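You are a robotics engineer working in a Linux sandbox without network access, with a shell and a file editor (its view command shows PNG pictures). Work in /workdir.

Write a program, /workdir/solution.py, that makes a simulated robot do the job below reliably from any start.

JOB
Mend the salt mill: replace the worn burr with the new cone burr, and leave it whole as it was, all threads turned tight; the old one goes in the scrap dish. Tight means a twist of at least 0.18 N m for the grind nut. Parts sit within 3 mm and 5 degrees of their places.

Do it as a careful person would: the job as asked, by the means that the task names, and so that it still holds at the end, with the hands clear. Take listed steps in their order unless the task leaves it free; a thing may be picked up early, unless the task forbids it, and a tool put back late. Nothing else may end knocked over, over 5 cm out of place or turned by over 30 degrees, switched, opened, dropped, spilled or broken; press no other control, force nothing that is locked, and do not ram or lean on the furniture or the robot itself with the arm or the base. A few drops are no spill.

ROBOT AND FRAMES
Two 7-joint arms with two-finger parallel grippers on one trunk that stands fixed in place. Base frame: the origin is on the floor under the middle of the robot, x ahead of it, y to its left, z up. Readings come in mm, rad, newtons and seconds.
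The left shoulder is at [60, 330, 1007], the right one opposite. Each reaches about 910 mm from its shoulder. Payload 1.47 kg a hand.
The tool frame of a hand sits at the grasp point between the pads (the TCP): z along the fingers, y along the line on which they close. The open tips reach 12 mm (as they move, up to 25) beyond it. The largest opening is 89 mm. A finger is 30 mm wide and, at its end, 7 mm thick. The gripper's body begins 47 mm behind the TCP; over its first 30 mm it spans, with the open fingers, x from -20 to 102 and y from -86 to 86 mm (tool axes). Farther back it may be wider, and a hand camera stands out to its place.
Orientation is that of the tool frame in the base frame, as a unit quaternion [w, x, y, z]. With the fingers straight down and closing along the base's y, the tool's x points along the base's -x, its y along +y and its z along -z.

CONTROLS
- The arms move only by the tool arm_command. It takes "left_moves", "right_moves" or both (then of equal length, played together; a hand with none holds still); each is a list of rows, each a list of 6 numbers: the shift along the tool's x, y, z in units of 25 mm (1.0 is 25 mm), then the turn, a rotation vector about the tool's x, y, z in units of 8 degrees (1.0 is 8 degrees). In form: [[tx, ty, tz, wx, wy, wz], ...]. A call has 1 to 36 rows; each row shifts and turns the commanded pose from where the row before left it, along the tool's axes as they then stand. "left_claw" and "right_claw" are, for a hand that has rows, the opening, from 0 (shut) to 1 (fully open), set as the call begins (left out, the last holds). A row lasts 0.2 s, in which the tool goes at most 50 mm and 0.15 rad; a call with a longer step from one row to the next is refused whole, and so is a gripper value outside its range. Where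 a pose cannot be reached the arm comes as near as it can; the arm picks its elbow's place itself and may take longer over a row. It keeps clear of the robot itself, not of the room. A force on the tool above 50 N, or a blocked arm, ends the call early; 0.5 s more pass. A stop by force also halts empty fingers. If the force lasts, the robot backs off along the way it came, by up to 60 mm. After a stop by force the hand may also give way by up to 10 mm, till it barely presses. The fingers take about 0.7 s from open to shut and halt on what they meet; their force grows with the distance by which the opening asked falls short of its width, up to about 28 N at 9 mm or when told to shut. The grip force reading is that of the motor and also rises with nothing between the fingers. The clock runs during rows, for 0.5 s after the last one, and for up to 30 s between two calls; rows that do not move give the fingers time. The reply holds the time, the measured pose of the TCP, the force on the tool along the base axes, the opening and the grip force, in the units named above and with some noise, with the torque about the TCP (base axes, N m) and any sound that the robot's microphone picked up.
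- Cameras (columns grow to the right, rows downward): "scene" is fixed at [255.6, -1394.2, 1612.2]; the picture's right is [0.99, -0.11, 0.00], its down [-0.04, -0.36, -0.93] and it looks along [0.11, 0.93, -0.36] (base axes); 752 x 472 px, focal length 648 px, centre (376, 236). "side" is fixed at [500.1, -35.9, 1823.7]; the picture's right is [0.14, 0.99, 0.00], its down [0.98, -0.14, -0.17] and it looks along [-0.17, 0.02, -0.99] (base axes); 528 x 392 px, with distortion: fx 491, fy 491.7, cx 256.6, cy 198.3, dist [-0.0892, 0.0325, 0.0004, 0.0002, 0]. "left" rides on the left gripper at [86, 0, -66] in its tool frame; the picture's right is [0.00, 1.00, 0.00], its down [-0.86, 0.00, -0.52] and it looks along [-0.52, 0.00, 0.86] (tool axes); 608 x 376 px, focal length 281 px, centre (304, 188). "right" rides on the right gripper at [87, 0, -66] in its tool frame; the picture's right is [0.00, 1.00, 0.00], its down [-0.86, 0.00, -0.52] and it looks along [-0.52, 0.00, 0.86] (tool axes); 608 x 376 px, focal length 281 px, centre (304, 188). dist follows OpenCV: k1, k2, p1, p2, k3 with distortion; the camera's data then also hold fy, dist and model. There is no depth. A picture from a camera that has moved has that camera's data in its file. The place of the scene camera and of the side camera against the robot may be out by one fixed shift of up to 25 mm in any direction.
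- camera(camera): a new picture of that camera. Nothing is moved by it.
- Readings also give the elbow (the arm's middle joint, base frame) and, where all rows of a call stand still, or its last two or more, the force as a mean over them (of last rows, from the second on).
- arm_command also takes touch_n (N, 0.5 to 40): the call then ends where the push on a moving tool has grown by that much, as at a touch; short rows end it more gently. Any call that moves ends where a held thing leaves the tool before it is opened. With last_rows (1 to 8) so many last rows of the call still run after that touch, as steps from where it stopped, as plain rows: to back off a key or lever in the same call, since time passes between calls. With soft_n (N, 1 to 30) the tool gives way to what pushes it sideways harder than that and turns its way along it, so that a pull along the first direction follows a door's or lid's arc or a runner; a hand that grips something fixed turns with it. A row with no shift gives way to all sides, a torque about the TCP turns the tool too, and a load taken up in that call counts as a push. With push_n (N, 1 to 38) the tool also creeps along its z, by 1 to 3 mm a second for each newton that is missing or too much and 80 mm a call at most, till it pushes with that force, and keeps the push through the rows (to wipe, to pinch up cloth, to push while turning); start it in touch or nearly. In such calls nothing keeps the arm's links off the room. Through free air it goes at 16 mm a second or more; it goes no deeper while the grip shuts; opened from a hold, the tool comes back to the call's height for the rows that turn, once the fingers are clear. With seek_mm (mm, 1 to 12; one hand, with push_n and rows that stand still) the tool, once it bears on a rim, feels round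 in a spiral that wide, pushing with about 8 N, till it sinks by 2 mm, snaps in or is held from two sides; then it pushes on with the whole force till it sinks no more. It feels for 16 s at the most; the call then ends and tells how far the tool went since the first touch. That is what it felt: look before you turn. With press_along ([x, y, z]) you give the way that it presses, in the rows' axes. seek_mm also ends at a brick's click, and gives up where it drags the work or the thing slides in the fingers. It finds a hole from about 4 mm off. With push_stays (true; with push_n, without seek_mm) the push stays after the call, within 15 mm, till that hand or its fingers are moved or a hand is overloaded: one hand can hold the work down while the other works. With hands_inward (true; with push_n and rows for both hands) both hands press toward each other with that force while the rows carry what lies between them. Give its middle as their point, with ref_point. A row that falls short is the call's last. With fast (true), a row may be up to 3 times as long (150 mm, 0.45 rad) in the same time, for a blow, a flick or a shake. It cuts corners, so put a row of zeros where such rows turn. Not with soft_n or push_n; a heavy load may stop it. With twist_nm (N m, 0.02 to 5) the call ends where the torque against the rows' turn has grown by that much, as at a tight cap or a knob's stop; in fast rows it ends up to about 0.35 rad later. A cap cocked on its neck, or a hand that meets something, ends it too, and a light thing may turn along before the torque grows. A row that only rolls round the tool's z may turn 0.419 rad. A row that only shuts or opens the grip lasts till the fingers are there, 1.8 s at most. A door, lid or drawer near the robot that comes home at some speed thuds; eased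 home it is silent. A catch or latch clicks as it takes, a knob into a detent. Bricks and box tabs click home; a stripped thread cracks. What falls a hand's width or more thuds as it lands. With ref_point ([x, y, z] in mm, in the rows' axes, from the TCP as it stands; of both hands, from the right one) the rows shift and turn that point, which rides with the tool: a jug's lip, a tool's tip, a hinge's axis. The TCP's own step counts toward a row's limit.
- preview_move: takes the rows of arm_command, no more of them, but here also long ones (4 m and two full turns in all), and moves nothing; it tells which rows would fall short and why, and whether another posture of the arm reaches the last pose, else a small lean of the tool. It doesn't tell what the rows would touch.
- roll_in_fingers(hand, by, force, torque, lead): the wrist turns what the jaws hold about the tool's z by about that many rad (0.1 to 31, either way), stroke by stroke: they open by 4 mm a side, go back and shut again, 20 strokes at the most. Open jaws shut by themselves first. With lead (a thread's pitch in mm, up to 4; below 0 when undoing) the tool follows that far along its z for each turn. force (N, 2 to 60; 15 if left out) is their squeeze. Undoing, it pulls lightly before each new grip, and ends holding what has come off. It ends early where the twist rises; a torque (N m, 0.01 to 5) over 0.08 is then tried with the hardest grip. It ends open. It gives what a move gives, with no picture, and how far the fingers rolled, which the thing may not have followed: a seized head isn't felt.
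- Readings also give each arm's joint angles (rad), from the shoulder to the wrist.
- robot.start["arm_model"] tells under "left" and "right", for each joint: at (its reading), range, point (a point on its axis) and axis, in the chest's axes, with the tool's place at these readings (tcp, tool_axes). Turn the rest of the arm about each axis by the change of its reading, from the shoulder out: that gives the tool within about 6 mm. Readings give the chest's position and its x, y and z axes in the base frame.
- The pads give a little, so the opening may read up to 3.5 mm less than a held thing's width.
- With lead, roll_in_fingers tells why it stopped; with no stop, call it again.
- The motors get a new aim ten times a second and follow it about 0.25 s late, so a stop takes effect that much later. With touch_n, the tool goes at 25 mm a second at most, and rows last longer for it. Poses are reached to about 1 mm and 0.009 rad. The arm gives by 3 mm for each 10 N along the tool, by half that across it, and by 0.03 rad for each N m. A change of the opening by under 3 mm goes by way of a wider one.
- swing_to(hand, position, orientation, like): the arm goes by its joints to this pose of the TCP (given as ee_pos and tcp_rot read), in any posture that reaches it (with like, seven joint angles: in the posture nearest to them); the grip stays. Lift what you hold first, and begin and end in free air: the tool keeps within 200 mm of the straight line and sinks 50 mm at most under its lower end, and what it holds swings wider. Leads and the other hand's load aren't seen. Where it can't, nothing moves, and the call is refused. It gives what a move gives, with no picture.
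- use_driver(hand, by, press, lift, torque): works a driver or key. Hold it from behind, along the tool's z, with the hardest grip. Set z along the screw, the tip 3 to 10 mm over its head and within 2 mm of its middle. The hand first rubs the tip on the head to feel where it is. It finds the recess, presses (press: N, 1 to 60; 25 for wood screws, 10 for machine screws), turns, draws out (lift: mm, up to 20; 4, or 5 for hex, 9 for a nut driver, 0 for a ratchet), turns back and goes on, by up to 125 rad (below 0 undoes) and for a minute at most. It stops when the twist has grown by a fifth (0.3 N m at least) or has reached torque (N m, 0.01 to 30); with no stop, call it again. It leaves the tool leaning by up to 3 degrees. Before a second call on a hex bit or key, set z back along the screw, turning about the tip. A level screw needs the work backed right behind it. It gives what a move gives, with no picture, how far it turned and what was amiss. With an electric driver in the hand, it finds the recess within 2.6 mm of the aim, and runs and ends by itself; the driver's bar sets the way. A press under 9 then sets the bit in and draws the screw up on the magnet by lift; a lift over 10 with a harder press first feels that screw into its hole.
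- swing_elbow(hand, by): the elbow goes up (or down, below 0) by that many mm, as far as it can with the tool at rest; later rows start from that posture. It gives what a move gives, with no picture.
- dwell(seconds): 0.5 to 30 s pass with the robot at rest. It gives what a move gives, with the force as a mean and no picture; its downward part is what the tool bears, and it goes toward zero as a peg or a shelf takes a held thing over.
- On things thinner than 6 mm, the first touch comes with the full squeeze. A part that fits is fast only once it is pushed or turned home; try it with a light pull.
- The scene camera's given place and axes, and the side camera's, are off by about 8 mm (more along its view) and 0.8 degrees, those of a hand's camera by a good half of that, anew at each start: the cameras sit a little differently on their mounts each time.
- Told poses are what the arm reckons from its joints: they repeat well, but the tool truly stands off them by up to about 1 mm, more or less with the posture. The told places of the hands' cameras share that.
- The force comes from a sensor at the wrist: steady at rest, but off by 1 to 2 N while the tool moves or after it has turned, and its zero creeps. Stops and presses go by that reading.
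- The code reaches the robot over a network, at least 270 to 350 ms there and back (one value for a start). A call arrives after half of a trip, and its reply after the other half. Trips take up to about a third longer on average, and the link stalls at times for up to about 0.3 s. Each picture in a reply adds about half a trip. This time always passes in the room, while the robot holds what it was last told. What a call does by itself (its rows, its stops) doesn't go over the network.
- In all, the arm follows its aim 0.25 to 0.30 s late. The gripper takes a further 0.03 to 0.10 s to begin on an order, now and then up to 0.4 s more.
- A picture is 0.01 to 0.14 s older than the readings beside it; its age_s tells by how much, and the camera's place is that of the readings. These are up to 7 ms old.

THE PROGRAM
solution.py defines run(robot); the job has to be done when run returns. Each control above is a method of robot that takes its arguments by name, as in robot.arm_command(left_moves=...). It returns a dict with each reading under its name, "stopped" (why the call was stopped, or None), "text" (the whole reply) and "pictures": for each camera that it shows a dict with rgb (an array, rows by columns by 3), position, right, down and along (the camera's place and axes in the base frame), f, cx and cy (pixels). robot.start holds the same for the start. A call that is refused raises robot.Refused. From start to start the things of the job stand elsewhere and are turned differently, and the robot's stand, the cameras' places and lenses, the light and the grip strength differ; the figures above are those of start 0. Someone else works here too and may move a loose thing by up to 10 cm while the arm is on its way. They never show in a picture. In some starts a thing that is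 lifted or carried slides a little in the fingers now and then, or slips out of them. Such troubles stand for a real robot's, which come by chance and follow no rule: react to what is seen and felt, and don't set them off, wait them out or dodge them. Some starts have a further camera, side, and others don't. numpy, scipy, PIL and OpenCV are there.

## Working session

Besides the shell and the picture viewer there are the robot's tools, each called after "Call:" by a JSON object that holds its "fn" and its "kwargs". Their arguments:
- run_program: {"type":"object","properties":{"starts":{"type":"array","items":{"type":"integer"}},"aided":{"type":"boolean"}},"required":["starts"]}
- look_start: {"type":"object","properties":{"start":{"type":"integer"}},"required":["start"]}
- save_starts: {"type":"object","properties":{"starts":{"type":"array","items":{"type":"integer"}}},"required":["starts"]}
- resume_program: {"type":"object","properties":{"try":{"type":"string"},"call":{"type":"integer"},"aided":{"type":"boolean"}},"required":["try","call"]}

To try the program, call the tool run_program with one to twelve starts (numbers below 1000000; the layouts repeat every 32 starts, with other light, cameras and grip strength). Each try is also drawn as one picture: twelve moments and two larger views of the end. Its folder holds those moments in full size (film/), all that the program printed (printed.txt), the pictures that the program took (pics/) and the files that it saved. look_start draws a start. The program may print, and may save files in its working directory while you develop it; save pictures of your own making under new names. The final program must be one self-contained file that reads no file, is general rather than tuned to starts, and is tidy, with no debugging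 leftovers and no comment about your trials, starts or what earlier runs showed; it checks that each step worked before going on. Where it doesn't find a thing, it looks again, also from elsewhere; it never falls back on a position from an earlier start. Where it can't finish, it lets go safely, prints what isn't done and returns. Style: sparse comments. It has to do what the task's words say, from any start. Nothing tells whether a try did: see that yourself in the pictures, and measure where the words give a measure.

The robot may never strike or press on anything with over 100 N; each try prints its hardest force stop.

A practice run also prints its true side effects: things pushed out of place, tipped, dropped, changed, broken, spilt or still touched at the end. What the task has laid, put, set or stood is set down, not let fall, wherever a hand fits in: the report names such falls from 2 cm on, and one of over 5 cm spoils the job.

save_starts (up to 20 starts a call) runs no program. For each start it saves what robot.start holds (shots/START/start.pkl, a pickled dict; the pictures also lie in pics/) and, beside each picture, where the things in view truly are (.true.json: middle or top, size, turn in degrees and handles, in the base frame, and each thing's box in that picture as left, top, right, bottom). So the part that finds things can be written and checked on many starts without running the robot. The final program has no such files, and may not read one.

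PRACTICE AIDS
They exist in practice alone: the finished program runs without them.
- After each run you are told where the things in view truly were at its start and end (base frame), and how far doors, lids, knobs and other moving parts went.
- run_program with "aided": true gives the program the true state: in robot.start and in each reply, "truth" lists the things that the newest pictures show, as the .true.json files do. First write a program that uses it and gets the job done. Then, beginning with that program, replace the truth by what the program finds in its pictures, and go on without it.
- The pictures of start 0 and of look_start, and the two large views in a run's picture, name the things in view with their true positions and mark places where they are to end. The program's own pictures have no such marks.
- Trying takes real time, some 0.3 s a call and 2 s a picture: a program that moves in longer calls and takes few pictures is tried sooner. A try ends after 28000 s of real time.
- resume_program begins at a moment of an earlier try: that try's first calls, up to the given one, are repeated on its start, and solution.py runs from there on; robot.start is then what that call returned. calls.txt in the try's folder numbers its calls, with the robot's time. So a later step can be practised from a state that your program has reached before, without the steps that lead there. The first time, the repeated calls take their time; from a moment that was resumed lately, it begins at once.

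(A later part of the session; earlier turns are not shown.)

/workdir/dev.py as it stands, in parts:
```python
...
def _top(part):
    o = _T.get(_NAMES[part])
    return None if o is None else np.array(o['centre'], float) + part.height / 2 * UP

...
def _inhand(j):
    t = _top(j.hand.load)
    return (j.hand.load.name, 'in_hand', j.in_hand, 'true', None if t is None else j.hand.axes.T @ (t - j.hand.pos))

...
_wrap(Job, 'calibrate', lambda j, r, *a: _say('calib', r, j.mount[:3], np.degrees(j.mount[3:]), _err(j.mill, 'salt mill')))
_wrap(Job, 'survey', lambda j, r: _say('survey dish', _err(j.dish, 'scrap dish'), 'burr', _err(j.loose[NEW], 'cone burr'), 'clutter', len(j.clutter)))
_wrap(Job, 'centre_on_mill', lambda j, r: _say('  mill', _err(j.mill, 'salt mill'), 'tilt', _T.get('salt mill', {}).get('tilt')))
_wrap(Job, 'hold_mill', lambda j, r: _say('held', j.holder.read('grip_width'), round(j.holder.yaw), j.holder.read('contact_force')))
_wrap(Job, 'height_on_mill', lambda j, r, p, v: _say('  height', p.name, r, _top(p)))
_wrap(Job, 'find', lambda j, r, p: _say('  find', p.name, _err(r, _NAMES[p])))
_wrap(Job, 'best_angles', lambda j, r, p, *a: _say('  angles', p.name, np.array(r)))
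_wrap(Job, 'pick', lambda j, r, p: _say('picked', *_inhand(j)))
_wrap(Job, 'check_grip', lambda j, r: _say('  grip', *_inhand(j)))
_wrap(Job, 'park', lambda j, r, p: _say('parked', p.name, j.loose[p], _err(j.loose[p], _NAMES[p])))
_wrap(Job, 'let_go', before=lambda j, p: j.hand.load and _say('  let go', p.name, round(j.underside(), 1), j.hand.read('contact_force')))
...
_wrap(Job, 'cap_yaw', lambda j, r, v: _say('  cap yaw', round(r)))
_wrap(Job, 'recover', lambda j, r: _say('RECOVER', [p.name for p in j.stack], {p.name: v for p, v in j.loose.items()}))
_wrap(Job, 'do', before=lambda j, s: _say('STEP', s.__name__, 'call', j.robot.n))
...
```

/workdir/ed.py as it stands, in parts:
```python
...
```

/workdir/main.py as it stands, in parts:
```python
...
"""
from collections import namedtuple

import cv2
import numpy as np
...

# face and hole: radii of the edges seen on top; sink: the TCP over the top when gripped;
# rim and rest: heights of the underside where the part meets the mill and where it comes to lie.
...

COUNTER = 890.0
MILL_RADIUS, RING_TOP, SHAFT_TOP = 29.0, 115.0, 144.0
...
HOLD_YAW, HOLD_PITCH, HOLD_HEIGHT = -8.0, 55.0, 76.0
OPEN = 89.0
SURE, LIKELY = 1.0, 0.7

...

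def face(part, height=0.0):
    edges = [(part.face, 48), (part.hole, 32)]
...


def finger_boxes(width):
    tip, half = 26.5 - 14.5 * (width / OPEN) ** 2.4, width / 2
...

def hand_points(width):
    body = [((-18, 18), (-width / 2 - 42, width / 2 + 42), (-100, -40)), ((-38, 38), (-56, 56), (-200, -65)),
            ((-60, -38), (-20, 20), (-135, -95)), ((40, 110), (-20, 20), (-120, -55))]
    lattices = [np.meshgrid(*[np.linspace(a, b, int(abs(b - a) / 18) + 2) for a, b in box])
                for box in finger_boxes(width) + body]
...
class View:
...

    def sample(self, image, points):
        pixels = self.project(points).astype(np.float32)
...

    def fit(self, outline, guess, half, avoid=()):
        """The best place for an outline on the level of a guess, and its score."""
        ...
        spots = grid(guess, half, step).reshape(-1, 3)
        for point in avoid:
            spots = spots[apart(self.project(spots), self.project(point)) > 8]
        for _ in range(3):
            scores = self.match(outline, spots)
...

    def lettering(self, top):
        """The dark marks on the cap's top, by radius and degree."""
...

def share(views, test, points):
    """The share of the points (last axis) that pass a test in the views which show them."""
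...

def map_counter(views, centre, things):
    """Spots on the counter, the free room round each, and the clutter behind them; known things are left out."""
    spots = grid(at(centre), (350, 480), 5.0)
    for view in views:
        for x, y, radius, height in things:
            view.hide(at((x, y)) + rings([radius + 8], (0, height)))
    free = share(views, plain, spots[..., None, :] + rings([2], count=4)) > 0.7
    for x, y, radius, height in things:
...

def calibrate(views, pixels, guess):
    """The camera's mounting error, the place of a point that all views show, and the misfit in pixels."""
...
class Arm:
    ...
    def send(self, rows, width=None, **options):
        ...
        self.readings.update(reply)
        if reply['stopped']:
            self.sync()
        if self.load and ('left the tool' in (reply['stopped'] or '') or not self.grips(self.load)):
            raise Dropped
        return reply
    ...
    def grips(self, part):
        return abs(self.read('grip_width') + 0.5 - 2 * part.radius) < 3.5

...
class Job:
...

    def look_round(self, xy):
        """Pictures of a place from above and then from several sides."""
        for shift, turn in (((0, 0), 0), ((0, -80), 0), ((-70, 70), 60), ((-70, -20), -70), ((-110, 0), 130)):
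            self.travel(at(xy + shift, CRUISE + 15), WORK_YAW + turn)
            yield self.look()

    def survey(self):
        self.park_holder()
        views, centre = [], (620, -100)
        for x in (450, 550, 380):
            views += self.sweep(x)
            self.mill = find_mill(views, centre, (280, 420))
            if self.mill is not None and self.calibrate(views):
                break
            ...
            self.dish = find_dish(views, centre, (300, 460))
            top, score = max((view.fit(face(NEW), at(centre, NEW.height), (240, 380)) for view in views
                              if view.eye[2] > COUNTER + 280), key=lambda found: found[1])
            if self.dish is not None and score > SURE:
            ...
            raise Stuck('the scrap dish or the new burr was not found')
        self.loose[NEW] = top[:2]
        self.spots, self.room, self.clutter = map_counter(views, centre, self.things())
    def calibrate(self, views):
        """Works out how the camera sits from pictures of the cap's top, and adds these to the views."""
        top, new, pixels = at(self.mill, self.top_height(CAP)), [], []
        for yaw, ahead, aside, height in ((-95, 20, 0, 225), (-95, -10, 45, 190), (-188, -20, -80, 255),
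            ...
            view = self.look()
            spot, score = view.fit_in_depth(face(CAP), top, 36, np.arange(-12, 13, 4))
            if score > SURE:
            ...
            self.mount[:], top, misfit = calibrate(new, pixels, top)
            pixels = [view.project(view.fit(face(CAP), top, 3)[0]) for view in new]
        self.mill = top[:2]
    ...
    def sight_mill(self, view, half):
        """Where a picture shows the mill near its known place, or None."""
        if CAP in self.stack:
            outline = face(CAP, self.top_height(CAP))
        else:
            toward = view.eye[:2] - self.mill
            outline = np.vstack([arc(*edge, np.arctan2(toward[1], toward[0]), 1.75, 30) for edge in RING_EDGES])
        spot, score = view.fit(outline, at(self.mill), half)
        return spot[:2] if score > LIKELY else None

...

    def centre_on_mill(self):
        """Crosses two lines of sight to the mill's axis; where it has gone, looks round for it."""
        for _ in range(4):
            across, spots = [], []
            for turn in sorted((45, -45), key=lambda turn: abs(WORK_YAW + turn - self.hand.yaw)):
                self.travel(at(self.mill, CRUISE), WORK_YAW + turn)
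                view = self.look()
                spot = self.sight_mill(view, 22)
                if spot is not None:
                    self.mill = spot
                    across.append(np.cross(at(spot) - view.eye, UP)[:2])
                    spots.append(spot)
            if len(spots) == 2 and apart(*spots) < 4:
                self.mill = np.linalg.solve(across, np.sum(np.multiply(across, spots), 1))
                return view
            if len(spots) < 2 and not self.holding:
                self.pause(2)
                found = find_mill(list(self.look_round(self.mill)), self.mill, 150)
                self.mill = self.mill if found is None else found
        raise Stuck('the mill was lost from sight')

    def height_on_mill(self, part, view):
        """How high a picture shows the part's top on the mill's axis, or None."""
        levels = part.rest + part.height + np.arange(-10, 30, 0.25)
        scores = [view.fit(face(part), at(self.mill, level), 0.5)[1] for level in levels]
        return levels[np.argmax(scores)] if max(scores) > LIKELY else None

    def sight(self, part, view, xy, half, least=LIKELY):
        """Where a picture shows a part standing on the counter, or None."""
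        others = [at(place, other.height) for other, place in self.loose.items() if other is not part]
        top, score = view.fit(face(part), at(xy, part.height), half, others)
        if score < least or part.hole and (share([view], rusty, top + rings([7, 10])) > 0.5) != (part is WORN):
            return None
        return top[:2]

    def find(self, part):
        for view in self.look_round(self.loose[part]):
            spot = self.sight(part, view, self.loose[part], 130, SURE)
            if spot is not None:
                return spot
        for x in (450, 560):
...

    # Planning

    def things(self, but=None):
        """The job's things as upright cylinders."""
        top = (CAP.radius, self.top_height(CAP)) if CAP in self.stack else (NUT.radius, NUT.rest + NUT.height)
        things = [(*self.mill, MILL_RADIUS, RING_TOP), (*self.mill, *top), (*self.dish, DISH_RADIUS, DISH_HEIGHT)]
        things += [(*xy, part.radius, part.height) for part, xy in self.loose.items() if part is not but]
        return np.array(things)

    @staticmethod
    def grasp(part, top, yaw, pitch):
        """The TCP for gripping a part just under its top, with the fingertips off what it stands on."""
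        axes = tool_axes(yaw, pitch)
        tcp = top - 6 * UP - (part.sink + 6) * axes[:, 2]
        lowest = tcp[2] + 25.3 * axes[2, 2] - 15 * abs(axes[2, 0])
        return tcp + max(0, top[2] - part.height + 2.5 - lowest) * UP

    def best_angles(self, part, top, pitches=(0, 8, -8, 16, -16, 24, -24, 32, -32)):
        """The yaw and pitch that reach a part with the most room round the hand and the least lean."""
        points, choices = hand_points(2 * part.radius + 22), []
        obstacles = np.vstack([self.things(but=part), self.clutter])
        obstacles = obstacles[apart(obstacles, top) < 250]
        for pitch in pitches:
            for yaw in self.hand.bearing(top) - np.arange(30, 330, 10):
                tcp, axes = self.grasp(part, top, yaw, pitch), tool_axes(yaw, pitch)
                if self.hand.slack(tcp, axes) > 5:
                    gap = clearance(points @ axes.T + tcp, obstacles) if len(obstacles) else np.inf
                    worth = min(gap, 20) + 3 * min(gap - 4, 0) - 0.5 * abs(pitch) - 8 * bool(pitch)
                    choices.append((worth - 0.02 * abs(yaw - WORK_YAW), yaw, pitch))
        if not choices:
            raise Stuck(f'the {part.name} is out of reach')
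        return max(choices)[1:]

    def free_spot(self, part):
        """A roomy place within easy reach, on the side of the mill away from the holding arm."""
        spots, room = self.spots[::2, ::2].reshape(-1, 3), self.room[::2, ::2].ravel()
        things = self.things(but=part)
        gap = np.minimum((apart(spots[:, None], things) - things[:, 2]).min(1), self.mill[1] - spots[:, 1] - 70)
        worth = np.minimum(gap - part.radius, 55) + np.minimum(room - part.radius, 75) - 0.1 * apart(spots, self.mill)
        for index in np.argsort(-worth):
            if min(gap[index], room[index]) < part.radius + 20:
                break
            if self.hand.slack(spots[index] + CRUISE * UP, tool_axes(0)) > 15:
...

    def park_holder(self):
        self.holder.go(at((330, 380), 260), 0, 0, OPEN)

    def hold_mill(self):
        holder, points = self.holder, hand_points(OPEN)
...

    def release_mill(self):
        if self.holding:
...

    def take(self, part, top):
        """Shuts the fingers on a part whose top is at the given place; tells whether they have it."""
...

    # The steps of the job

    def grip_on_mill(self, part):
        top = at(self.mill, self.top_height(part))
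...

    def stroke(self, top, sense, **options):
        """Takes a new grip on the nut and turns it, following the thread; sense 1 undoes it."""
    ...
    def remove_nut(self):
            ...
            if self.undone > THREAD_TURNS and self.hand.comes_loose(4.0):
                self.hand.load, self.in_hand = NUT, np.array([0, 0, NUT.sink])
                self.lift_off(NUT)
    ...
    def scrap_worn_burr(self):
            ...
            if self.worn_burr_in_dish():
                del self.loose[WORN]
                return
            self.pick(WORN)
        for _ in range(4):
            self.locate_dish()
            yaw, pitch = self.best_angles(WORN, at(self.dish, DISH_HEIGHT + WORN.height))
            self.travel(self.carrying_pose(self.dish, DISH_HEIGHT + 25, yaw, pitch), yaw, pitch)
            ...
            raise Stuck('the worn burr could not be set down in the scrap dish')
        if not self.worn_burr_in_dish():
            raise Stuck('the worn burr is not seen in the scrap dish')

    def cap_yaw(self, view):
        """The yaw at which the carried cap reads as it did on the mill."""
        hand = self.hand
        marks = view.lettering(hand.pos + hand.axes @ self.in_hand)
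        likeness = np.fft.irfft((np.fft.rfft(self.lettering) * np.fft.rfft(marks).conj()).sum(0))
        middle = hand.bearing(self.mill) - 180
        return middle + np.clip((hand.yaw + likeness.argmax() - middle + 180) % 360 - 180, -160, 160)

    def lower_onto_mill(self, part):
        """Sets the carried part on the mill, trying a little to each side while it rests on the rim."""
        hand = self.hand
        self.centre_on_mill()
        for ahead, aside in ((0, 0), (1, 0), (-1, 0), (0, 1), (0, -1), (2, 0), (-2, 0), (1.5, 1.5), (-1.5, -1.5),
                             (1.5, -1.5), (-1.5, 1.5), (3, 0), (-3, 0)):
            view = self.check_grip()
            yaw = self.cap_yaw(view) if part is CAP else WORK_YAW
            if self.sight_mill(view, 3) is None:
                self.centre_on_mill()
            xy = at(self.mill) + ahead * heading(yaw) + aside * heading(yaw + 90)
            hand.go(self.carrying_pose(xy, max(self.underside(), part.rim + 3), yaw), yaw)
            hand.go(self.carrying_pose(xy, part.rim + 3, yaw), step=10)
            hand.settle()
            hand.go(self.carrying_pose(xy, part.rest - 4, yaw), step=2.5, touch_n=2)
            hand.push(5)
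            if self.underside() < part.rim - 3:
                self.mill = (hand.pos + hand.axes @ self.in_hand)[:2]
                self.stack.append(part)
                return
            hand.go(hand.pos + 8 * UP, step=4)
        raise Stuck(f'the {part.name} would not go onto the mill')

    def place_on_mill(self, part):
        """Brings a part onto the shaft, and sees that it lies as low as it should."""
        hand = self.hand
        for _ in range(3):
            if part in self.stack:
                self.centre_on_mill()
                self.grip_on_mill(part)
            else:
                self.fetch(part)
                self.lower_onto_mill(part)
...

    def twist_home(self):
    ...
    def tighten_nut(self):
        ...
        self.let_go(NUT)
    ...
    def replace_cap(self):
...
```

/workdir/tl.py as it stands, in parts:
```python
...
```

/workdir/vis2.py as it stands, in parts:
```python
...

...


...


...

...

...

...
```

View /workdir/v/inv.png

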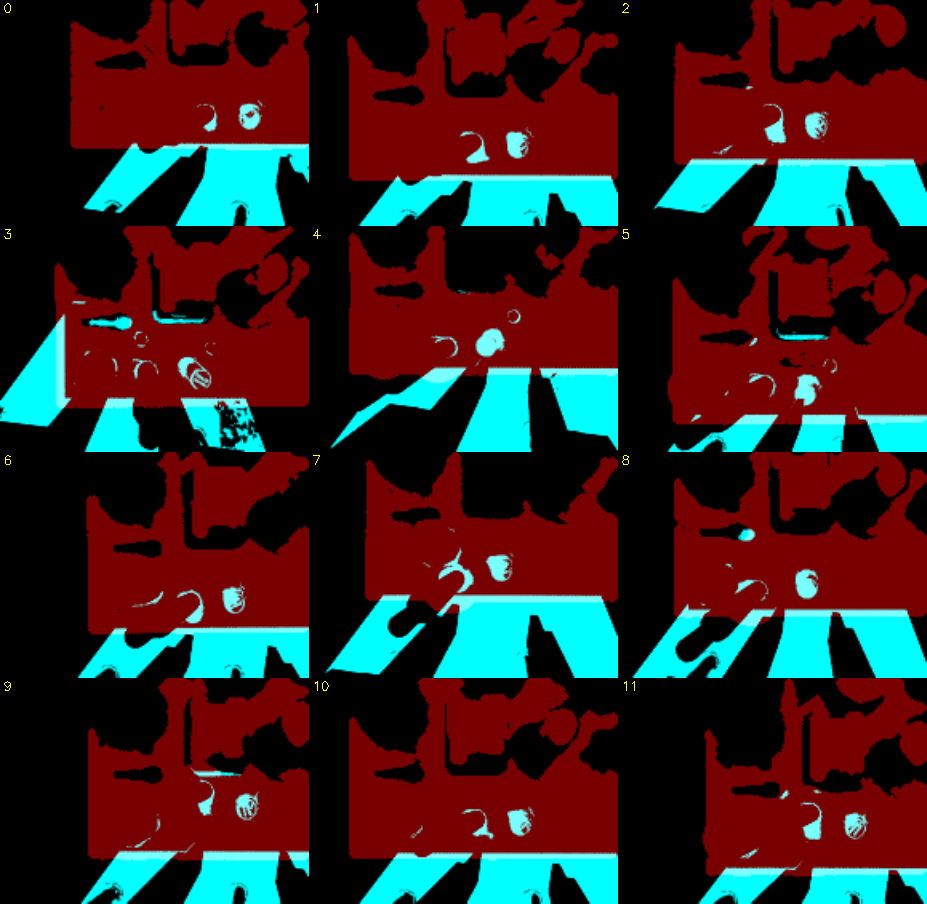

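```bash
cd /workdir; cat > e11.py <<'E'
from ed import *
between("# face and hole","COUNTER =",'''# profile: (level over the middle, radius) from the underside up; bore: the level it reaches and its radius;
# band: the level of the widest stretch; sink: the TCP over the top when gripped upright;
# rim and rest: heights of the underside where the part meets the mill and where it comes to lie.
Part = namedtuple('Part', 'name radius height profile bore band sink rim rest')
CAP = Part('cap', 28, 50, ((-25, 27.6), (23.5, 27.9), (25, 26.4)), (23, 25.4), 0, -12, 115, 105)
NUT = Part('grind nut', 14, 14, ((-7, 8), (-3, 8), (-3, 13.6), (7, 13.1)), (7, 3.2), 2, 14, 144, 137)
NEW = Part('new burr', 14.5, 26, ((-13, 10.7), (1, 14.3), (13, 13.6)), (13, 3.1), 7, 13.5, 144, 105)
WORN = NEW._replace(name='worn burr', profile=((-13, 10.7), (1, 14.3), (13, 14)))

# axis points from a part's underside to its top.
Pose = namedtuple('Pose', 'middle axis')

''')
sub("OPEN = 89.0\n","OPEN, FINGERTIP = 89.0, 25.3\nLEANS, TURNS = (0, 8, -8, 16, -16, 24, -24, 32, -32), ((-60, 90), (30, -90))\n",
"import namedtuple\n","import namedtuple\nfrom itertools import chain\n")
between("def face(","def finger_boxes",'''def face(part):
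    """The edges on a part's top, round its middle."""
    (level, radius), (end, hole) = part.profile[-1], part.bore
    return np.vstack([arc(radius, level, count=48), arc(hole, level, count=32)][:1 + (end == level)])


def outline(part, axis, sight):
    """All the edges of a part, round its middle, that show from the direction sight."""
    (levels, radii), (end, bore) = np.transpose(part.profile), part.bore
    front = sight - (sight @ axis) * axis
    frame = np.array([front, np.cross(axis, front), axis]) / [[np.linalg.norm(front)], [np.linalg.norm(front)], [1]]
    sight = frame @ sight / np.linalg.norm(sight)
    circles = [*part.profile, (levels[0], bore), (end, bore)]
    edges = [arc(radius, level, count=int(16 + 2 * radius)) for level, radius in circles]
    for level in np.arange(levels[0] + 1, levels[-1], 1.8 / max(sight[0], 0.1)):
        edges += [[0, side * np.interp(level, levels, radii), level, 0, 0, 1] for side in (1, -1)]
    edges = np.vstack(edges)
    rays = edges[:, None, :3] + np.arange(1, 75, 0.5)[:, None] * sight
    radius, level = apart(rays, (0, 0)), rays[..., 2]
    solid = (radius < np.interp(level, levels, radii, 0, 0) - 0.15) & ((radius > bore + 0.15) | (level > end))
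    return (edges[~solid.any(1)].reshape(-1, 3) @ frame).reshape(-1, 6)


def depth(part, axis):
    """How far a part reaches below its middle."""
    return max(radius * np.hypot(*axis[:2]) - level * axis[2] for level, radius in part.profile)


def on_counter(part, xy, axis=UP):
    return Pose(at(xy, depth(part, axis)), axis)


def upright(pose):
    return pose.axis[2] > 0.9


def on_its_side(pose):
    return abs(pose.axis[2]) < 0.5


def grasp(part, pose, yaw, pitch, turn=0):
    """The TCP that has the part deepest between the pads, with the fingertips off the counter before and after a turn."""
    if upright(pose) and not pitch:
        return pose.middle + (part.height / 2 + part.sink) * UP
    axes = tool_axes(yaw, pitch)
    axis = axes.T @ pose.axis
    x, inset = np.reshape(np.meshgrid(np.arange(-14, 14.1, 0.5), np.arange(-8, 16, 0.5)), (2, -1))
    middles = np.column_stack([x, 0 * x, FINGERTIP - inset]) - part.band * axis
    before, after = (depth(part, frame @ axis) + (FINGERTIP * UP - middles) @ frame[2] - 15 * abs(frame[2, 0])
                     for frame in (axes, tool_axes(yaw, pitch + turn)))
    hold = np.minimum(inset, 15 - np.abs(x)) + 0.05 * (inset - np.abs(x))
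    return pose.middle - axes @ middles[np.argmax(hold - 100 * ((before < 2) | (after < -4)))]


''')
sub("((-38, 38), (-56, 56), (-200, -65)),\n            ((-60, -38), (-20, 20), (-135, -95)), ((40, 110), (-20, 20), (-120, -55))]",
    "((-38, 38), (-56, 56), (-200, -65)),\n            ((-60, -38), (-20, 20), (-135, -95)), ((40, 110), (-20, 20), (-120, -55)),\n            ((-53, 53), (-53, 53), (-300, -210))]")
between("    def lettering(self","def share(",'''    def lettering(self, middle):
        """The dark marks on the cap's top, by radius and degree."""
        marks = self.sample(self.light, middle + rings(np.arange(5, 23), [CAP.height / 2], 360).reshape(-1, 360, 3))
        marks = np.minimum(marks / (cv2.GaussianBlur(marks, (0, 0), 12) + 0.02) - 1, 0)
        marks -= marks.mean(1, keepdims=True)
        return marks / (np.linalg.norm(marks) + 1e-9)


def likeness(marks, others):
    """How alike two letterings are, for each degree of turn between them."""
    return np.fft.irfft((np.fft.rfft(marks) * np.fft.rfft(others).conj()).sum(0))


''')
between("def map_counter","def map_counter(","") if False else None
sub("def calibrate(views, pixels, guess):",'''def find_strays(views, spots, room, things, part):
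    """Places on the free counter where something of a part's size shows that is not a known thing; best first."""
    for view in views:
        view.hide_things(things)
    odd = share(views, lambda view: ~plain(view), spots[..., None, :] + rings([2], [5], 4)).astype(np.float32)
    reach = np.linalg.norm(grid(0, 60, 5.0), axis=-1) - part.radius
    inside, border = reach < 3, (reach > 16) & (reach < 30)
    scores = cv2.filter2D(odd, -1, inside / inside.sum() - border / border.sum()) + 1e-6 * room
    peaks = (scores == ndimage.maximum_filter(scores, 11)) & (scores > 0.12) & (room > 5)
    return spots[peaks][np.argsort(-scores[peaks])]


def recognise(views, part, xy, half, axes):
    """The pose of a part on the counter, with one of the axes, that fits the pictures best; and its lowest score."""
    fits = []
    for axis in axes:
        middle, step = on_counter(part, xy, axis).middle, 1.5
        outlines = [outline(part, axis, view.eye - middle) for view in views]
        spots = grid(middle, half, step).reshape(-1, 3)
        for _ in range(2):
            scores = np.array([view.match(edges, spots) for view, edges in zip(views, outlines)])
            weight = [len(edges) for edges in outlines] @ (scores - 0.5)
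            best = weight.argmax()
            fit = weight[best], Pose(spots[best], axis), scores[:, best].min()
            spots = grid(spots[best], step, step / 3).reshape(-1, 3)
        fits.append(fit)
    return max(fits, key=lambda fit: fit[0])[1:]


def calibrate(views, pixels, guess):''',
'''    for view in views:
        for x, y, radius, height in things:
            view.hide(at((x, y)) + rings([radius + 8], (0, height)))
''','''    for view in views:
        view.hide_things(things)
''',
"    def sample(self, image",'''    def hide_things(self, things):
        for x, y, radius, height in things:
            self.hide(at((x, y)) + rings([radius + 8], (0, height)))

    def sample(self, image''',
"    def fit(self, outline, guess, half, avoid=()):","    def fit(self, outline, guess, half):",
'''        for point in avoid:
            spots = spots[apart(self.project(spots), self.project(point)) > 8]
''','',
'''            if reply['stopped']:
                if not options:''','''            if reply['stopped']:
                if 'left the tool' in reply['stopped']:
                    return self.go(pos, *angles, width, step, **options)
                if not options:''',
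"abs(self.read('grip_width') + 0.5 - 2 * part.radius) < 3.5","-6 < self.read('grip_width') - 2 * part.radius < 3",
# survey / calibrate
'''            top, score = max((view.fit(face(NEW), at(centre, NEW.height), (240, 380)) for view in views
                              if view.eye[2] > COUNTER + 280), key=lambda found: found[1])''',
'''            spot, score = max((view.fit(face(NEW), at(centre, NEW.height / 2), (240, 380)) for view in views
                               if view.eye[2] > COUNTER + 280), key=lambda found: found[1])''',
"self.loose[NEW] = top[:2]","self.loose[NEW] = on_counter(NEW, spot)",
"top, new, pixels = at(self.mill, self.top_height(CAP)), [], []","top, rim, new, pixels = at(self.mill, self.top_height(CAP)), arc(CAP.profile[-1][1], count=48), [], []",
"view.fit_in_depth(face(CAP), top, 36","view.fit_in_depth(rim, top, 36",
"view.fit(face(CAP), top, 3)","view.fit(rim, top, 3)",
'''            outline = face(CAP, self.top_height(CAP))
''','''            edges = arc(CAP.profile[-1][1], self.top_height(CAP), count=48)
''',
'''            outline = np.vstack([arc(*edge, np.arctan2(toward[1], toward[0]), 1.75, 30) for edge in RING_EDGES])
        spot, score = view.fit(outline, at(self.mill), half)''','''            edges = np.vstack([arc(*edge, np.arctan2(toward[1], toward[0]), 1.75, 30) for edge in RING_EDGES])
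        spot, score = view.fit(edges, at(self.mill), half)''',
)
between("    def look_round(","    def survey",'''    def look_round(self, xy):
        """Pictures of a place from above and then from several sides."""
        for shift, turn in (((0, 0), 0), ((0, -80), 0), ((-70, 70), 60), ((-70, -20), -70), ((-110, 0), 130)):
            self.travel(at(xy[:2] + shift, self.cruise + 15), WORK_YAW + turn)
            yield self.look()

    def look_from_two_sides(self, place):
        """Two pictures at right angles; the place is asked for anew before each."""
        for turn in sorted((45, -45), key=lambda turn: abs(WORK_YAW + turn - self.hand.yaw)):
            self.travel(at(place(), self.cruise), WORK_YAW + turn)
            yield self.look()

''')
between("    def centre_on_mill","    # Planning",'''    def centre_on_mill(self):
        """Crosses two lines of sight to the mill's axis; where it has gone, looks round for it."""
        for _ in range(4):
            views, spots = [], []
            for view in self.look_from_two_sides(lambda: self.mill):
                spot = self.sight_mill(view, 22)
                if spot is not None:
                    self.mill = spot
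                    views.append(view)
                    spots.append(spot)
            if len(spots) == 2 and apart(*spots) < 4:
                across = [np.cross(at(spot) - view.eye, UP)[:2] for view, spot in zip(views, spots)]
                self.mill = np.linalg.solve(across, np.sum(np.multiply(across, spots), 1))
                return views
            if len(spots) < 2 and not self.holding:
                self.pause(2)
                found = find_mill(list(self.look_round(self.mill)), self.mill, 150)
                self.mill = self.mill if found is None else found
        raise Stuck('the mill was lost from sight')

    def height_on_mill(self, part):
        """How high two new pictures show the part's top on the mill's axis, or None."""
        views, rim = self.centre_on_mill(), arc(part.profile[-1][1], count=48)
        levels = part.rest + part.height + np.arange(-10, 30, 0.25)
        scores = np.mean([[view.fit(rim, at(self.mill, level), 0.5)[1] for level in levels] for view in views], 0)
        return levels[scores.argmax()] if scores.max() > LIKELY else None

    def sight(self, part, view, pose, half):
        """The pose of a part as a picture shows it near a known one, or None."""
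        by_face = upright(pose) or part is CAP and not on_its_side(pose)
        edges = face(part) if by_face else outline(part, pose.axis, view.eye - pose.middle)
        middle, score = view.fit(edges, pose.middle, half)
        return Pose(middle, pose.axis) if score > (LIKELY if by_face else FAINT) else None

    def right_way_up(self, part, view, pose):
        """The pose, turned end for end if a close picture shows the other end."""
        if part is CAP and not on_its_side(pose):
            return Pose(pose.middle, UP if likeness(self.lettering, view.lettering(pose.middle)).max() > 0.35 else -UP)
        return recognise([view], part, pose.middle, 6, [pose.axis, pose.axis * [-1, -1, -1]])[0]

    def examine(self, part, xy):
        """The pose of a part near a place on the counter, whichever way it lies; or None."""
        views = list(self.look_from_two_sides(lambda: xy))
        pose, score = recognise(views, part, xy, 8, [UP])
        if score < SURE:
            lying = [heading(yaw) for yaw in np.arange(0, 360, 170 / part.radius)]
            pose, score = recognise(views, part, xy, 20, [UP, -UP, *lying])
        others = self.things(but=part)
        if score < FAINT or np.any(apart(others, pose.middle) < others[:, 2]):
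            return None
        if part is not CAP and (share(views, rusty, pose.middle + rings([4, 8])) > 0.5) != (part is WORN):
            return None
        return pose

    def find(self, part):
        """Looks for a loose part where it was last, then round there, then all along the counter."""
        last = self.loose[part].middle
        pose, views, tried = self.examine(part, last), [], [last]
        search = chain(self.sweep(450), self.look_round(last), self.sweep(560))
        while pose is None:
            more = list(islice(search, 3))
            if not more:
                raise Stuck(f'the {part.name} was not found on the counter')
            views += more
            for spot in find_strays(views, self.spots, self.room, self.things(but=part), part)[:4]:
                if pose is None and apart(tried, spot).min() > 15:
                    tried.append(spot)
                    pose = self.examine(part, spot)
        self.loose[part] = pose
        return pose

''')
sub("from itertools import chain","from itertools import chain, islice","SURE, LIKELY = 1.0, 0.7","SURE, LIKELY, FAINT = 1.0, 0.7, 0.55")
between("    def things(","    def park_holder",'''    def things(self, but=None):
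        """The job's things as upright cylinders."""
        top = (CAP.radius, self.top_height(CAP)) if CAP in self.stack else (NUT.radius, NUT.rest + NUT.height)
        things = [(*self.mill, MILL_RADIUS, RING_TOP), (*self.mill, *top), (*self.dish, DISH_RADIUS, DISH_HEIGHT)]
        for part, pose in self.loose.items():
            radius = np.hypot(part.radius, part.height / 2) if on_its_side(pose) else part.radius
            things += [(*pose.middle[:2], radius, 2 * depth(part, pose.axis))] * (part is not but)
        return np.array(things)

    def judge(self, part, xy):
        """A rating of the hand's poses at a part there: over 0 where it has room and reach."""
        points = hand_points(2 * part.radius + 22)
        obstacles = np.vstack([self.things(but=part), self.clutter])
        obstacles = obstacles[apart(obstacles, xy) < max(330, apart(self.mill, xy) + 1)]

        def rating(tcp, yaw, pitch):
            axes = tool_axes(yaw, pitch)
            if self.hand.slack(tcp, axes) < 5:
                return -np.inf
            gap = clearance(points @ axes.T + tcp, obstacles) - 2
            return min(gap, 18) * (4 if gap < 0 else 1 - 0.001 * abs(yaw - WORK_YAW))
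        return rating

    def yaws(self, xy, along=None):
        """The yaws that the wrist allows at a place; or the one of them that heads along a direction."""
        bearing = self.hand.bearing(xy)
        if along is None:
            return bearing - np.arange(30, 331, 10)
        behind = (bearing - np.degrees(np.arctan2(along[1], along[0]))) % 360
        return [bearing - behind] * (20 < behind < 340)

    def best_grasp(self, part, pose, erect):
        """The yaw and pitch to pick a part with, and the quarter turn toward upright that is wanted and has room."""
        rating, side = self.judge(part, pose.middle), on_its_side(pose)
        choices = []
        for sense, (start, turn) in zip((1, -1), TURNS):
            for yaw in self.yaws(pose.middle, sense * pose.axis if side else None):
                for pitch in LEANS if side or sense > 0 else ():
                    choices.append((rating(grasp(part, pose, yaw, pitch), yaw, pitch) - lean_cost(pitch), yaw, pitch, 0))
                if erect and not upright(pose):
                    tcp = grasp(part, pose, yaw, start, turn)
                    turned = pose.middle + tool_axes(yaw, start + turn) @ tool_axes(yaw, start).T @ (tcp - pose.middle)
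                    worth = min(rating(tcp, yaw, start), rating(turned, yaw, start + turn))
                    choices.append((worth + 50 * (worth > 0) - 50 * (worth <= 0) + 0.05 * turn, yaw, start, turn))
        worth, yaw, pitch, turn = max(choices)
        if worth < -50:
            raise Stuck(f'the {part.name} is out of reach')
        return yaw, pitch, turn

    def best_setting(self, xy, height, pitches):
        """The rating, yaw and pitch for putting the carried part down; one that is not upright needs room for turning."""
        part = self.hand.load
        rating = self.judge(part, xy)
        later = [] if part is WORN or upright(self.held()) else [start for start, _ in TURNS]
        return max((min(rating(self.carrying_pose(xy, height, yaw, p), yaw, p) for p in [pitch, *later])
                    - lean_cost(pitch) * (len(pitches) > 1), yaw, pitch) for yaw in self.yaws(xy) for pitch in pitches)

    def free_spot(self, part):
        """A roomy place within easy reach, on the side of the mill away from the holding arm; and the yaw for it."""
        spots, room = self.spots[::4, ::4].reshape(-1, 3), self.room[::4, ::4].ravel()
        things = self.things(but=part)
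        gap = np.minimum((apart(spots[:, None], things) - things[:, 2]).min(1), self.mill[1] - spots[:, 1] - 70)
        worth = np.minimum(gap - part.radius, 55) + np.minimum(room - part.radius, 90) - 0.1 * apart(spots, self.mill)
        for index in np.argsort(-worth):
            spot = spots[index]
            if min(gap[index], room[index]) > part.radius + 20 and self.hand.slack(spot + CRUISE * UP, tool_axes(0)) > 15:
                rating, yaw, _ = self.best_setting(spot, 0, [self.hand.pitch])
                if rating > 3:
                    return spot[:2], yaw
        raise Stuck(f'there is no room to put the {part.name} down')

    # Moving

    @property
    def cruise(self):
        """A height at which a carried part clears the mill even if it has slid to the fingertips."""
        return max(CRUISE, NUT.rest + NUT.height + FINGERTIP + 2 * self.hand.load.radius) if self.hand.load else CRUISE

    def travel(self, pos, yaw, pitch=0.0, width=None):
        """Takes the working hand up, over everything on the counter, and down to a pose."""
        hand, level = self.hand, max(COUNTER + self.cruise, pos[2])
        if hand.goal[2] < level - 3:
            hand.go([*hand.goal[:2], level], step=25)
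        hand.go([*pos[:2], level], yaw, pitch, width, step=30)
        if pos[2] < level:
            hand.go(pos, step=25)

''')
sub("def finger_boxes",'''def lean_cost(pitch):
    return 8 + 0.5 * abs(pitch) if pitch else 0


def finger_boxes''')
between("    def hold_mill","    def release_mill",'''    def holder_path(self, things):
        """The room that the holding hand has on its best way to the mill, that way's yaw, and its end."""
        points, ways = hand_points(OPEN), []
        for yaw in HOLD_YAW + np.arange(-36, 25, 12):
            place = at(self.mill, HOLD_HEIGHT) - 8 * heading(yaw)
            path = [points @ tool_axes(yaw, HOLD_PITCH).T + place - back * heading(yaw) for back in (0, 40, 80)]
            ways.append((clearance(np.vstack(path), things), yaw, place))
        return max(ways, key=lambda way: min(way[0], 10) - 0.05 * abs(way[1] - HOLD_YAW))

    def hold_mill(self):
        holder = self.holder
        for part, thing in zip(list(self.loose), self.things()[3:]):
            if self.holder_path(thing[None])[0] < 2:
                self.pick(part)
                self.park(part)
        self.travel(at(self.mill, 250) - 40 * heading(self.hand.bearing(self.mill)), WORK_YAW, width=OPEN)
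        self.hand.square_elbow()
        for _ in range(4):
            self.centre_on_mill()
            self.hand.go(yaw=WORK_YAW)
            _, yaw, place = self.holder_path(self.things()[2:])
            back = -heading(yaw)
            holder.go(at((place[0] - 110, max(place[1] + 120, 150)), 200), yaw, HOLD_PITCH, OPEN)
            self.holding = True
            holder.go(place + 130 * back + 50 * UP)
            holder.go(place + 75 * back)
            if self.mill_in_place():
                holder.go(place, step=15)
                holder.settle()
                if self.mill_in_place():
                    holder.grip(0)
                    if abs(holder.read('grip_width') - 55) < 4.5:
                        self.centre_on_mill()
                        return
            self.release_mill()
        raise Stuck('the mill could not be taken hold of')

''')
between("    def take(","    # The steps of the job",'''    def take(self, part, pose):
        """Shuts the fingers on a part; tells whether they have it."""
        self.hand.grip(0)
        if self.hand.grips(part):
            self.hand.load = part
            self.note_held(pose)
        return self.hand.load is part

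    def note_held(self, pose):
        self.in_hand = Pose(self.hand.axes.T @ (pose.middle - self.hand.pos), self.hand.axes.T @ pose.axis)

    def held(self):
        return Pose(self.hand.pos + self.hand.axes @ self.in_hand.middle, self.hand.axes @ self.in_hand.axis)

    def underside(self):
        pose = self.held()
        return pose.middle[2] - depth(self.hand.load, pose.axis) - COUNTER

    def carrying_pose(self, xy, height, yaw, pitch=0.0):
        """The TCP that brings the underside of the carried part to a height over a place."""
        axes = tool_axes(yaw, pitch)
        return at(xy, height + depth(self.hand.load, axes @ self.in_hand.axis)) - axes @ self.in_hand.middle

    def let_go(self, part):
        hand = self.hand
        hand.load = None
        hand.grip(2 * part.radius + 18)
        hand.go(hand.goal + (32 + part.height / 2) * UP, step=15)

    def check_grip(self):
        """Follows the carried part where it has slid in the fingers."""
        part, view, pose = self.hand.load, self.look(), self.held()
        edges = face(part) if upright(pose) else outline(part, pose.axis, view.eye - pose.middle)
        spot, score = view.fit(edges, pose.middle, 2)
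        if score < LIKELY or apart(spot, pose.middle) > 1.2:
            fits = [view.fit(edges, pose.middle - drop * UP, 7) for drop in np.arange(-12, FINGERTIP - part.sink, 0.5)]
            spot, score = max(fits, key=lambda fit: fit[1] - 0.03 * apart(fit[0], pose.middle))
            if score > LIKELY:
                self.note_held(Pose(spot, pose.axis))
        return view

    def pick(self, part, erect=False):
        """Grips a loose part, with a fresh look at each stage of the approach; gives the turn that is to follow."""
        hand, width, pose = self.hand, 2 * part.radius + 22, None
        for _ in range(8):
            if pose is None:
                self.travel(at(self.loose[part].middle, CRUISE), hand.yaw, width=width)
                pose = self.find(part)
            yaw, pitch, turn = self.best_grasp(part, pose, erect)
            looking = min(pitch, 0) if turn else pitch
            above = grasp(part, pose, yaw, looking) + (2 * depth(part, pose.axis) + 5) * UP
            above[2] = min(above[2], COUNTER + 2 * depth(part, pose.axis) + 33)
            if apart(hand.goal, above) < 3 and abs(hand.yaw - yaw) < 1:
                hand.go(above, yaw, looking, width)
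            else:
                self.travel(above, yaw, looking, width)
            view = self.look()
            seen = self.sight(part, view, pose, 10)
            seen = seen and self.right_way_up(part, view, seen)
            if seen and seen.axis @ pose.axis < 0:
                pose = self.loose[part] = seen
                continue
            seen = self.sight(part, view, pose, 10)
            if seen and apart(seen.middle, pose.middle) < 6 and self.close_on(part, seen, yaw, pitch, turn):
                del self.loose[part]
                return turn
            hand.go(hand.goal + 45 * UP, width=width, step=15, wait=3)
            self.pause(2)
            pose = None
        raise Stuck(f'the {part.name} could not be picked up')

    def close_on(self, part, pose, yaw, pitch, turn):
        """Comes down over a part and takes it, unless something is in the way or it has gone."""
        hand, tcp = self.hand, grasp(part, pose, yaw, pitch, turn)
        if pitch != hand.pitch:
            hand.go([*tcp[:2], hand.goal[2]], yaw, pitch)
        if hand.go(tcp, step=5, touch_n=4)['stopped'] and hand.pos[2] > tcp[2] + 2:
            return False
        hand.settle()
        again = self.sight(part, self.look(), pose, 7)
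        if not again or apart(again.middle, pose.middle) > (5 if turn else 2.5) or not self.take(part, pose):
            return False
        gripped = self.sight(part, self.look(), pose, 4) if upright(pose) else None
        self.in_hand.middle[1] = hand.axes[:, 1] @ (gripped.middle - hand.pos) if gripped else 0
        return True

    def set_down(self, xy, floor):
        """Lowers the carried part and lets go of it, if it touches where the floor should be."""
        hand, part = self.hand, self.hand.load
        for height, step, force in ((14, 5, 4), (-12, 3, 2)):
            if hand.go(self.carrying_pose(xy, floor + height, hand.yaw, hand.pitch), step=step, touch_n=force)['stopped']:
                if self.underside() > floor + 10:
                    self.check_grip()
                if self.underside() <= floor + 10:
                    self.loose[part] = on_counter(part, xy, self.held().axis)
                    self.let_go(part)
                    return True
                break
        hand.go(hand.goal + 30 * UP, step=10)
        return False

    def park(self, part):
        hand = self.hand
        for _ in range(4):
            xy, yaw = self.free_spot(part)
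            self.travel(self.carrying_pose(xy, 56, yaw, hand.pitch), yaw, hand.pitch)
            if self.set_down(xy, 0):
                return
            self.room = np.minimum(self.room, apart(self.spots, xy) - 20)
        raise Stuck(f'the {part.name} could not be set down')

    def turn_over(self, part, turn):
        """Turns the gripped part just over the counter, about the line on which the fingers close."""
        hand, xy = self.hand, self.held().middle
        hand.go(hand.goal + 20 * UP, step=10)
        hand.go(self.carrying_pose(xy, 20, hand.yaw, hand.pitch + turn), pitch=hand.pitch + turn)
        if not self.set_down(xy, 0):
            self.park(part)

    def fetch(self, part):
        """Ends with the part upright in an upright hand, after turning it or moving it to a better place if need be."""
        self.release_mill()
        self.centre_on_mill()
        for _ in range(10):
            turn = self.pick(part, erect=True)
            if turn:
                self.turn_over(part, turn)
            elif self.hand.pitch or not upright(self.held()):
                self.park(part)
            else:
                return
        raise Stuck(f'the {part.name} could not be stood upright')

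    def recover(self):
        """Finds out where a part that slipped out has come to lie."""
        hand, part = self.hand, self.hand.load
        hand.load, fell_at = None, hand.pos
        self.travel(at(fell_at, CRUISE), hand.yaw, width=OPEN)
        self.pause(2)
        self.release_mill()
        self.stack = [other for other in self.stack if other is not part]
        if apart(fell_at, self.mill) < 15 and self.height_on_mill(part) is not None:
            self.stack.append(part)
            return
        self.loose[part] = on_counter(part, fell_at)
        if part is not WORN:
            self.find(part)

''')
between("    def grip_on_mill","    def stroke",'''    def seated(self, part):
        return Pose(at(self.mill, self.top_height(part) - part.height / 2), UP)

    def grip_on_mill(self, part):
        self.travel(at(self.mill, CRUISE), WORK_YAW, width=2 * part.radius + 18)
        self.hand.go(grasp(part, self.seated(part), WORK_YAW, 0), step=15)
        self.hand.settle()
        if not self.take(part, self.seated(part)):
            raise Stuck(f'the {part.name} could not be gripped on the mill')

    def lift_off(self, part):
        hand = self.hand
        hand.go(hand.goal + 20 * UP, step=3, loaded=True)
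        hand.go(at(hand.goal, self.cruise), step=12, loaded=True)
        self.stack.remove(part)

    def remove_cap(self):
        if CAP in self.stack:
            self.hold_mill()
            self.lettering = self.look().lettering(self.seated(CAP).middle)
            self.grip_on_mill(CAP)
            self.lift_off(CAP)
            self.park(CAP)

''')
sub("self.hand.load, self.in_hand = NUT, np.array([0, 0, NUT.sink])","self.hand.load, self.in_hand = NUT, Pose((NUT.sink + NUT.height / 2) * UP, -UP)",
"yaw, pitch = self.best_angles(WORN, at(self.dish, DISH_HEIGHT + WORN.height))","_, yaw, pitch = self.best_setting(self.dish, DISH_HEIGHT, LEANS)",
'''        if not self.worn_burr_in_dish():
            raise Stuck('the worn burr is not seen''','''        del self.loose[WORN]
        if not self.worn_burr_in_dish():
            raise Stuck('the worn burr is not seen''')
between("    def cap_yaw","    def twist_home",'''    def cap_yaw(self, view):
        """The yaw at which the carried cap reads as it did on the mill."""
        turn = likeness(self.lettering, view.lettering(self.held().middle)).argmax()
        middle = self.hand.bearing(self.mill) - 180
        return middle + np.clip((self.hand.yaw + turn - middle + 180) % 360 - 180, -160, 160)

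    def lower_onto_mill(self, part):
        """Sets the carried part on the mill, trying a little to each side while it rests on the rim."""
        hand = self.hand
        self.travel(at(self.mill, self.cruise), WORK_YAW)
        view = self.check_grip()
        yaw = self.cap_yaw(view) if part is CAP else WORK_YAW
        for ahead, aside in ((0, 0), (1, 0), (-1, 0), (0, 1), (0, -1), (2, 0), (-2, 0), (1.5, 1.5), (-1.5, -1.5),
                             (1.5, -1.5), (-1.5, 1.5), (3, 0), (-3, 0), (4.5, 0), (-4.5, 0)):
            spot = self.sight_mill(view, 5)
            if spot is None or apart(spot, self.mill) > 3:
                self.centre_on_mill()
            xy = at(self.mill) + ahead * heading(yaw) + aside * heading(yaw + 90)
            hand.go(self.carrying_pose(xy, max(self.underside(), part.rim + 3), yaw), yaw)
            if not hand.go(self.carrying_pose(xy, part.rim + 3, yaw), step=5, touch_n=3)['stopped']:
                hand.settle()
                hand.go(self.carrying_pose(xy, part.rest - 4, yaw), step=2.5, touch_n=2)
            hand.push(5)
            if self.underside() > part.rest + 1.5:
                self.check_grip()
            if self.underside() < part.rim - 3:
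                self.mill = self.held().middle[:2]
                self.stack.append(part)
                return
            hand.go(hand.pos + 8 * UP, step=4)
            view = self.check_grip()
        raise Stuck(f'the {part.name} would not go onto the mill')

    def bring_to_mill(self, part):
        """Ends with the part gripped on the mill."""
        if part in self.stack:
            self.centre_on_mill()
            self.grip_on_mill(part)
        else:
            self.fetch(part)
            self.lower_onto_mill(part)

    def height_after_release(self, part):
        """Lets go of a part on the mill and gives how high it then lies; None if it has fallen off."""
        self.let_go(part)
        height = self.height_on_mill(part)
        if height is None:
            self.stack.remove(part)
            self.loose[part] = on_counter(part, self.mill)
        return height

    def place_on_mill(self, part):
        """Brings a part onto the shaft, and sees that it lies as low as it should."""
        hand = self.hand
        for _ in range(3):
            self.bring_to_mill(part)
            for _ in range(4):
                if self.underside() > part.rest + 1.5:
                    hand.push(6, 8)
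            hand.go(loaded=True)
            height = self.height_after_release(part)
            if height is not None and abs(height - part.rest - part.height) < 4.5:
                return
        raise Stuck(f'the {part.name} does not sit properly on the mill')

''')
sub('''        height = self.height_on_mill(NUT, self.centre_on_mill())
        if height is None or height > NUT_HOME + 2:''','''        height = self.height_on_mill(NUT)
        if height is None or height > NUT_HOME + 3.5:''',
'''            if CAP in self.stack:
                self.centre_on_mill()
                self.grip_on_mill(CAP)
            else:
                self.fetch(CAP)
                self.lower_onto_mill(CAP)
''','''            self.bring_to_mill(CAP)
''',
'''            self.let_go(CAP)
            height = self.height_on_mill(CAP, self.centre_on_mill())
''','''            height = self.height_after_release(CAP)
''')
E
python3 e11.py; python3 -c "import main"; python3 - <<'E'
import re
s=open('/workdir/dev.py').read()
s=s.replace("""    return (j.hand.load.name, 'in_hand', j.in_hand, 'true', None if t is None else j.hand.axes.T @ (t - j.hand.pos))""",
"""    return (j.hand.load.name, 'in_hand', j.in_hand.middle, j.in_hand.axis, 'true', None if t is None else j.hand.axes.T @ (t - j.hand.pos), _tilt(j.hand.load))
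def _tilt(p): return _T.get(_NAMES[p], {}).get('tilt'), _T.get(_NAMES[p], {}).get('yaw')
def _pose(p, r): return (p.name, None, 'true', _top(p), _tilt(p)) if r is None else (p.name, r.middle, r.axis, 'err', _err(r.middle, _NAMES[p]), _tilt(p))""")
s=s.replace("np.array(o['centre'], float) + part.height / 2 * UP","np.array(o['centre'], float)")
s=s.replace("_err(j.loose[NEW], 'cone burr')","_err(j.loose[NEW].middle, 'cone burr')")
s=s.replace("lambda j, r, p, v: _say('  height', p.name, r, _top(p))","lambda j, r, p: _say('  height', p.name, r, None if _top(p) is None else _top(p)[2] - 890 + p.height / 2)")
s=s.replace("_wrap(Job, 'find', lambda j, r, p: _say('  find', p.name, _err(r, _NAMES[p])))","_wrap(Job, 'examine', lambda j, r, p, xy: _say('  examine', np.array(xy[:2]), *_pose(p, r)))\n_wrap(Job, 'right_way_up', lambda j, r, p, v, q: r.axis @ q.axis < 0 and _say('  OTHER END', *_pose(p, r)))\n_wrap(Job, 'close_on', lambda j, r, p, *a: r or _say('  NOT TAKEN', j.hand.read('grip_width'), j.hand.pos))\n_wrap(Job, 'turn_over', lambda j, r, p, t: _say('TURNED', *_pose(p, j.loose[p]), 'call', j.robot.n))")
s=s.replace("'best_angles'","'best_grasp'").replace("lambda j, r, p: _say('picked'","lambda j, r, p, *a: _say('picked'")
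s=s.replace("j.loose[p], _err(j.loose[p], _NAMES[p])","*_pose(p, j.loose[p])").replace("{p.name: v for p, v in j.loose.items()}","{p.name: v.middle for p, v in j.loose.items()}")
open('/workdir/dev.py','w').write(s)
s=open('/workdir/mk.py').read()
s=s.replace("j.loose={{p:np.array(T0[_NAMES[p]][:2]) for p in (NEW,NUT,CAP) if _NAMES[p] in T0 and T0[_NAMES[p]][2]<930}}","j.loose={{p:on_counter(p,T0[_NAMES[p]]) for p in (NEW,NUT,CAP) if _NAMES[p] in T0 and T0[_NAMES[p]][2]<930}}")
open('/workdir/mk.py','w').write(s)
E
cat > t16.py <<'E'
from main import *
np.set_printoptions(precision=1,suppress=True)
for part in (NUT,NEW,CAP):
  for axis,p,t in ((-UP,-60,90),(-UP,30,-90),(heading(0),-60,90),(heading(180),30,-90),(UP,24,0),(UP,-24,0),(-UP,0,0),(heading(0),0,0)):
    pose=on_counter(part,(0,0),axis); tcp=grasp(part,pose,0,p,t); A=tool_axes(0,p); m=A.T@(pose.middle-tcp); b=m+part.band*A.T@axis
    B=tool_axes(0,p+t); ax=B@A.T@axis
    print(part.name,axis,p,t,'band x,inset',round(b[0],1),round(25.3-b[2],1),'tip',round(tcp[2]-890+25.3*A[2,2]-15*abs(A[2,0]),1),'after',round(depth(part,ax)+(25.3*UP-m)@B[2]-15*abs(B[2,0]),1),ax)
E
python3 t16.py
```

```text
grind nut [-0. -0. -1.] -60 90 band x,inset -13.0 2.5 tip 2.0 after -2.6 [ 1.  0. -0.]
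grind nut [-0. -0. -1.] 30 -90 band x,inset 6.0 -2.0 tip 2.2 after -3.6 [-1.  0. -0.]
grind nut [1. 0. 0.] -60 90 band x,inset -4.0 4.0 tip 2.1 after -4.0 [0. 0. 1.]
grind nut [-1.  0.  0.] 30 -90 band x,inset -2.0 3.0 tip 2.5 after -3.8 [-0.  0.  1.]
grind nut [0. 0. 1.] 24 0 band x,inset 9.5 5.0 tip 2.2 after 2.2 [-0.  0.  1.]
grind nut [0. 0. 1.] -24 0 band x,inset -9.5 5.0 tip 2.2 after 2.2 [0. 0. 1.]
grind nut [-0. -0. -1.] 0 0 band x,inset 0.0 3.0 tip 2.0 after 2.0 [ 0.  0. -1.]
grind nut [1. 0. 0.] 0 0 band x,inset 0.0 11.5 tip 2.1 after 2.1 [1. 0. 0.]
new burr [-0. -0. -1.] -60 90 band x,inset -12.5 3.5 tip 2.1 after -2.5 [ 1.  0. -0.]
new burr [-0. -0. -1.] 30 -90 band x,inset 5.5 -1.0 tip 2.1 after -3.0 [-1.  0. -0.]
new burr [1. 0. 0.] -60 90 band x,inset -6.0 9.0 tip 2.0 after 1.7 [0. 0. 1.]
new burr [-1.  0.  0.] 30 -90 band x,inset 6.0 9.0 tip 2.0 after -2.7 [-0.  0.  1.]
new burr [0. 0. 1.] 24 0 band x,inset 1.5 13.5 tip 2.2 after 2.2 [-0.  0.  1.]
new burr [0. 0. 1.] -24 0 band x,inset -1.5 13.5 tip 2.2 after 2.2 [0. 0. 1.]
new burr [-0. -0. -1.] 0 0 band x,inset 0.0 4.0 tip 2.0 after 2.0 [ 0.  0. -1.]
new burr [1. 0. 0.] 0 0 band x,inset 0.0 12.0 tip 2.3 after 2.3 [1. 0. 0.]
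cap [-0. -0. -1.] -60 90 band x,inset 0.0 15.5 tip 4.3 after 7.0 [ 1.  0. -0.]
cap [-0. -0. -1.] 30 -90 band x,inset -0.0 15.5 tip 4.1 after 7.2 [-1.  0. -0.]
cap [1. 0. 0.] -60 90 band x,inset 0.0 15.5 tip 7.2 after 4.1 [0. 0. 1.]
cap [-1.  0.  0.] 30 -90 band x,inset -0.0 15.5 tip 7.0 after 4.3 [-0.  0.  1.]
cap [0. 0. 1.] 24 0 band x,inset -0.0 15.5 tip 4.7 after 4.7 [-0.  0.  1.]
cap [0. 0. 1.] -24 0 band x,inset 0.0 15.5 tip 4.7 after 4.7 [0. 0. 1.]
cap [-0. -0. -1.] 0 0 band x,inset 0.0 15.5 tip 9.5 after 9.5 [ 0.  0. -1.]
cap [1. 0. 0.] 0 0 band x,inset 0.0 15.5 tip 12.4 after 12.4 [1. 0. 0.]
```

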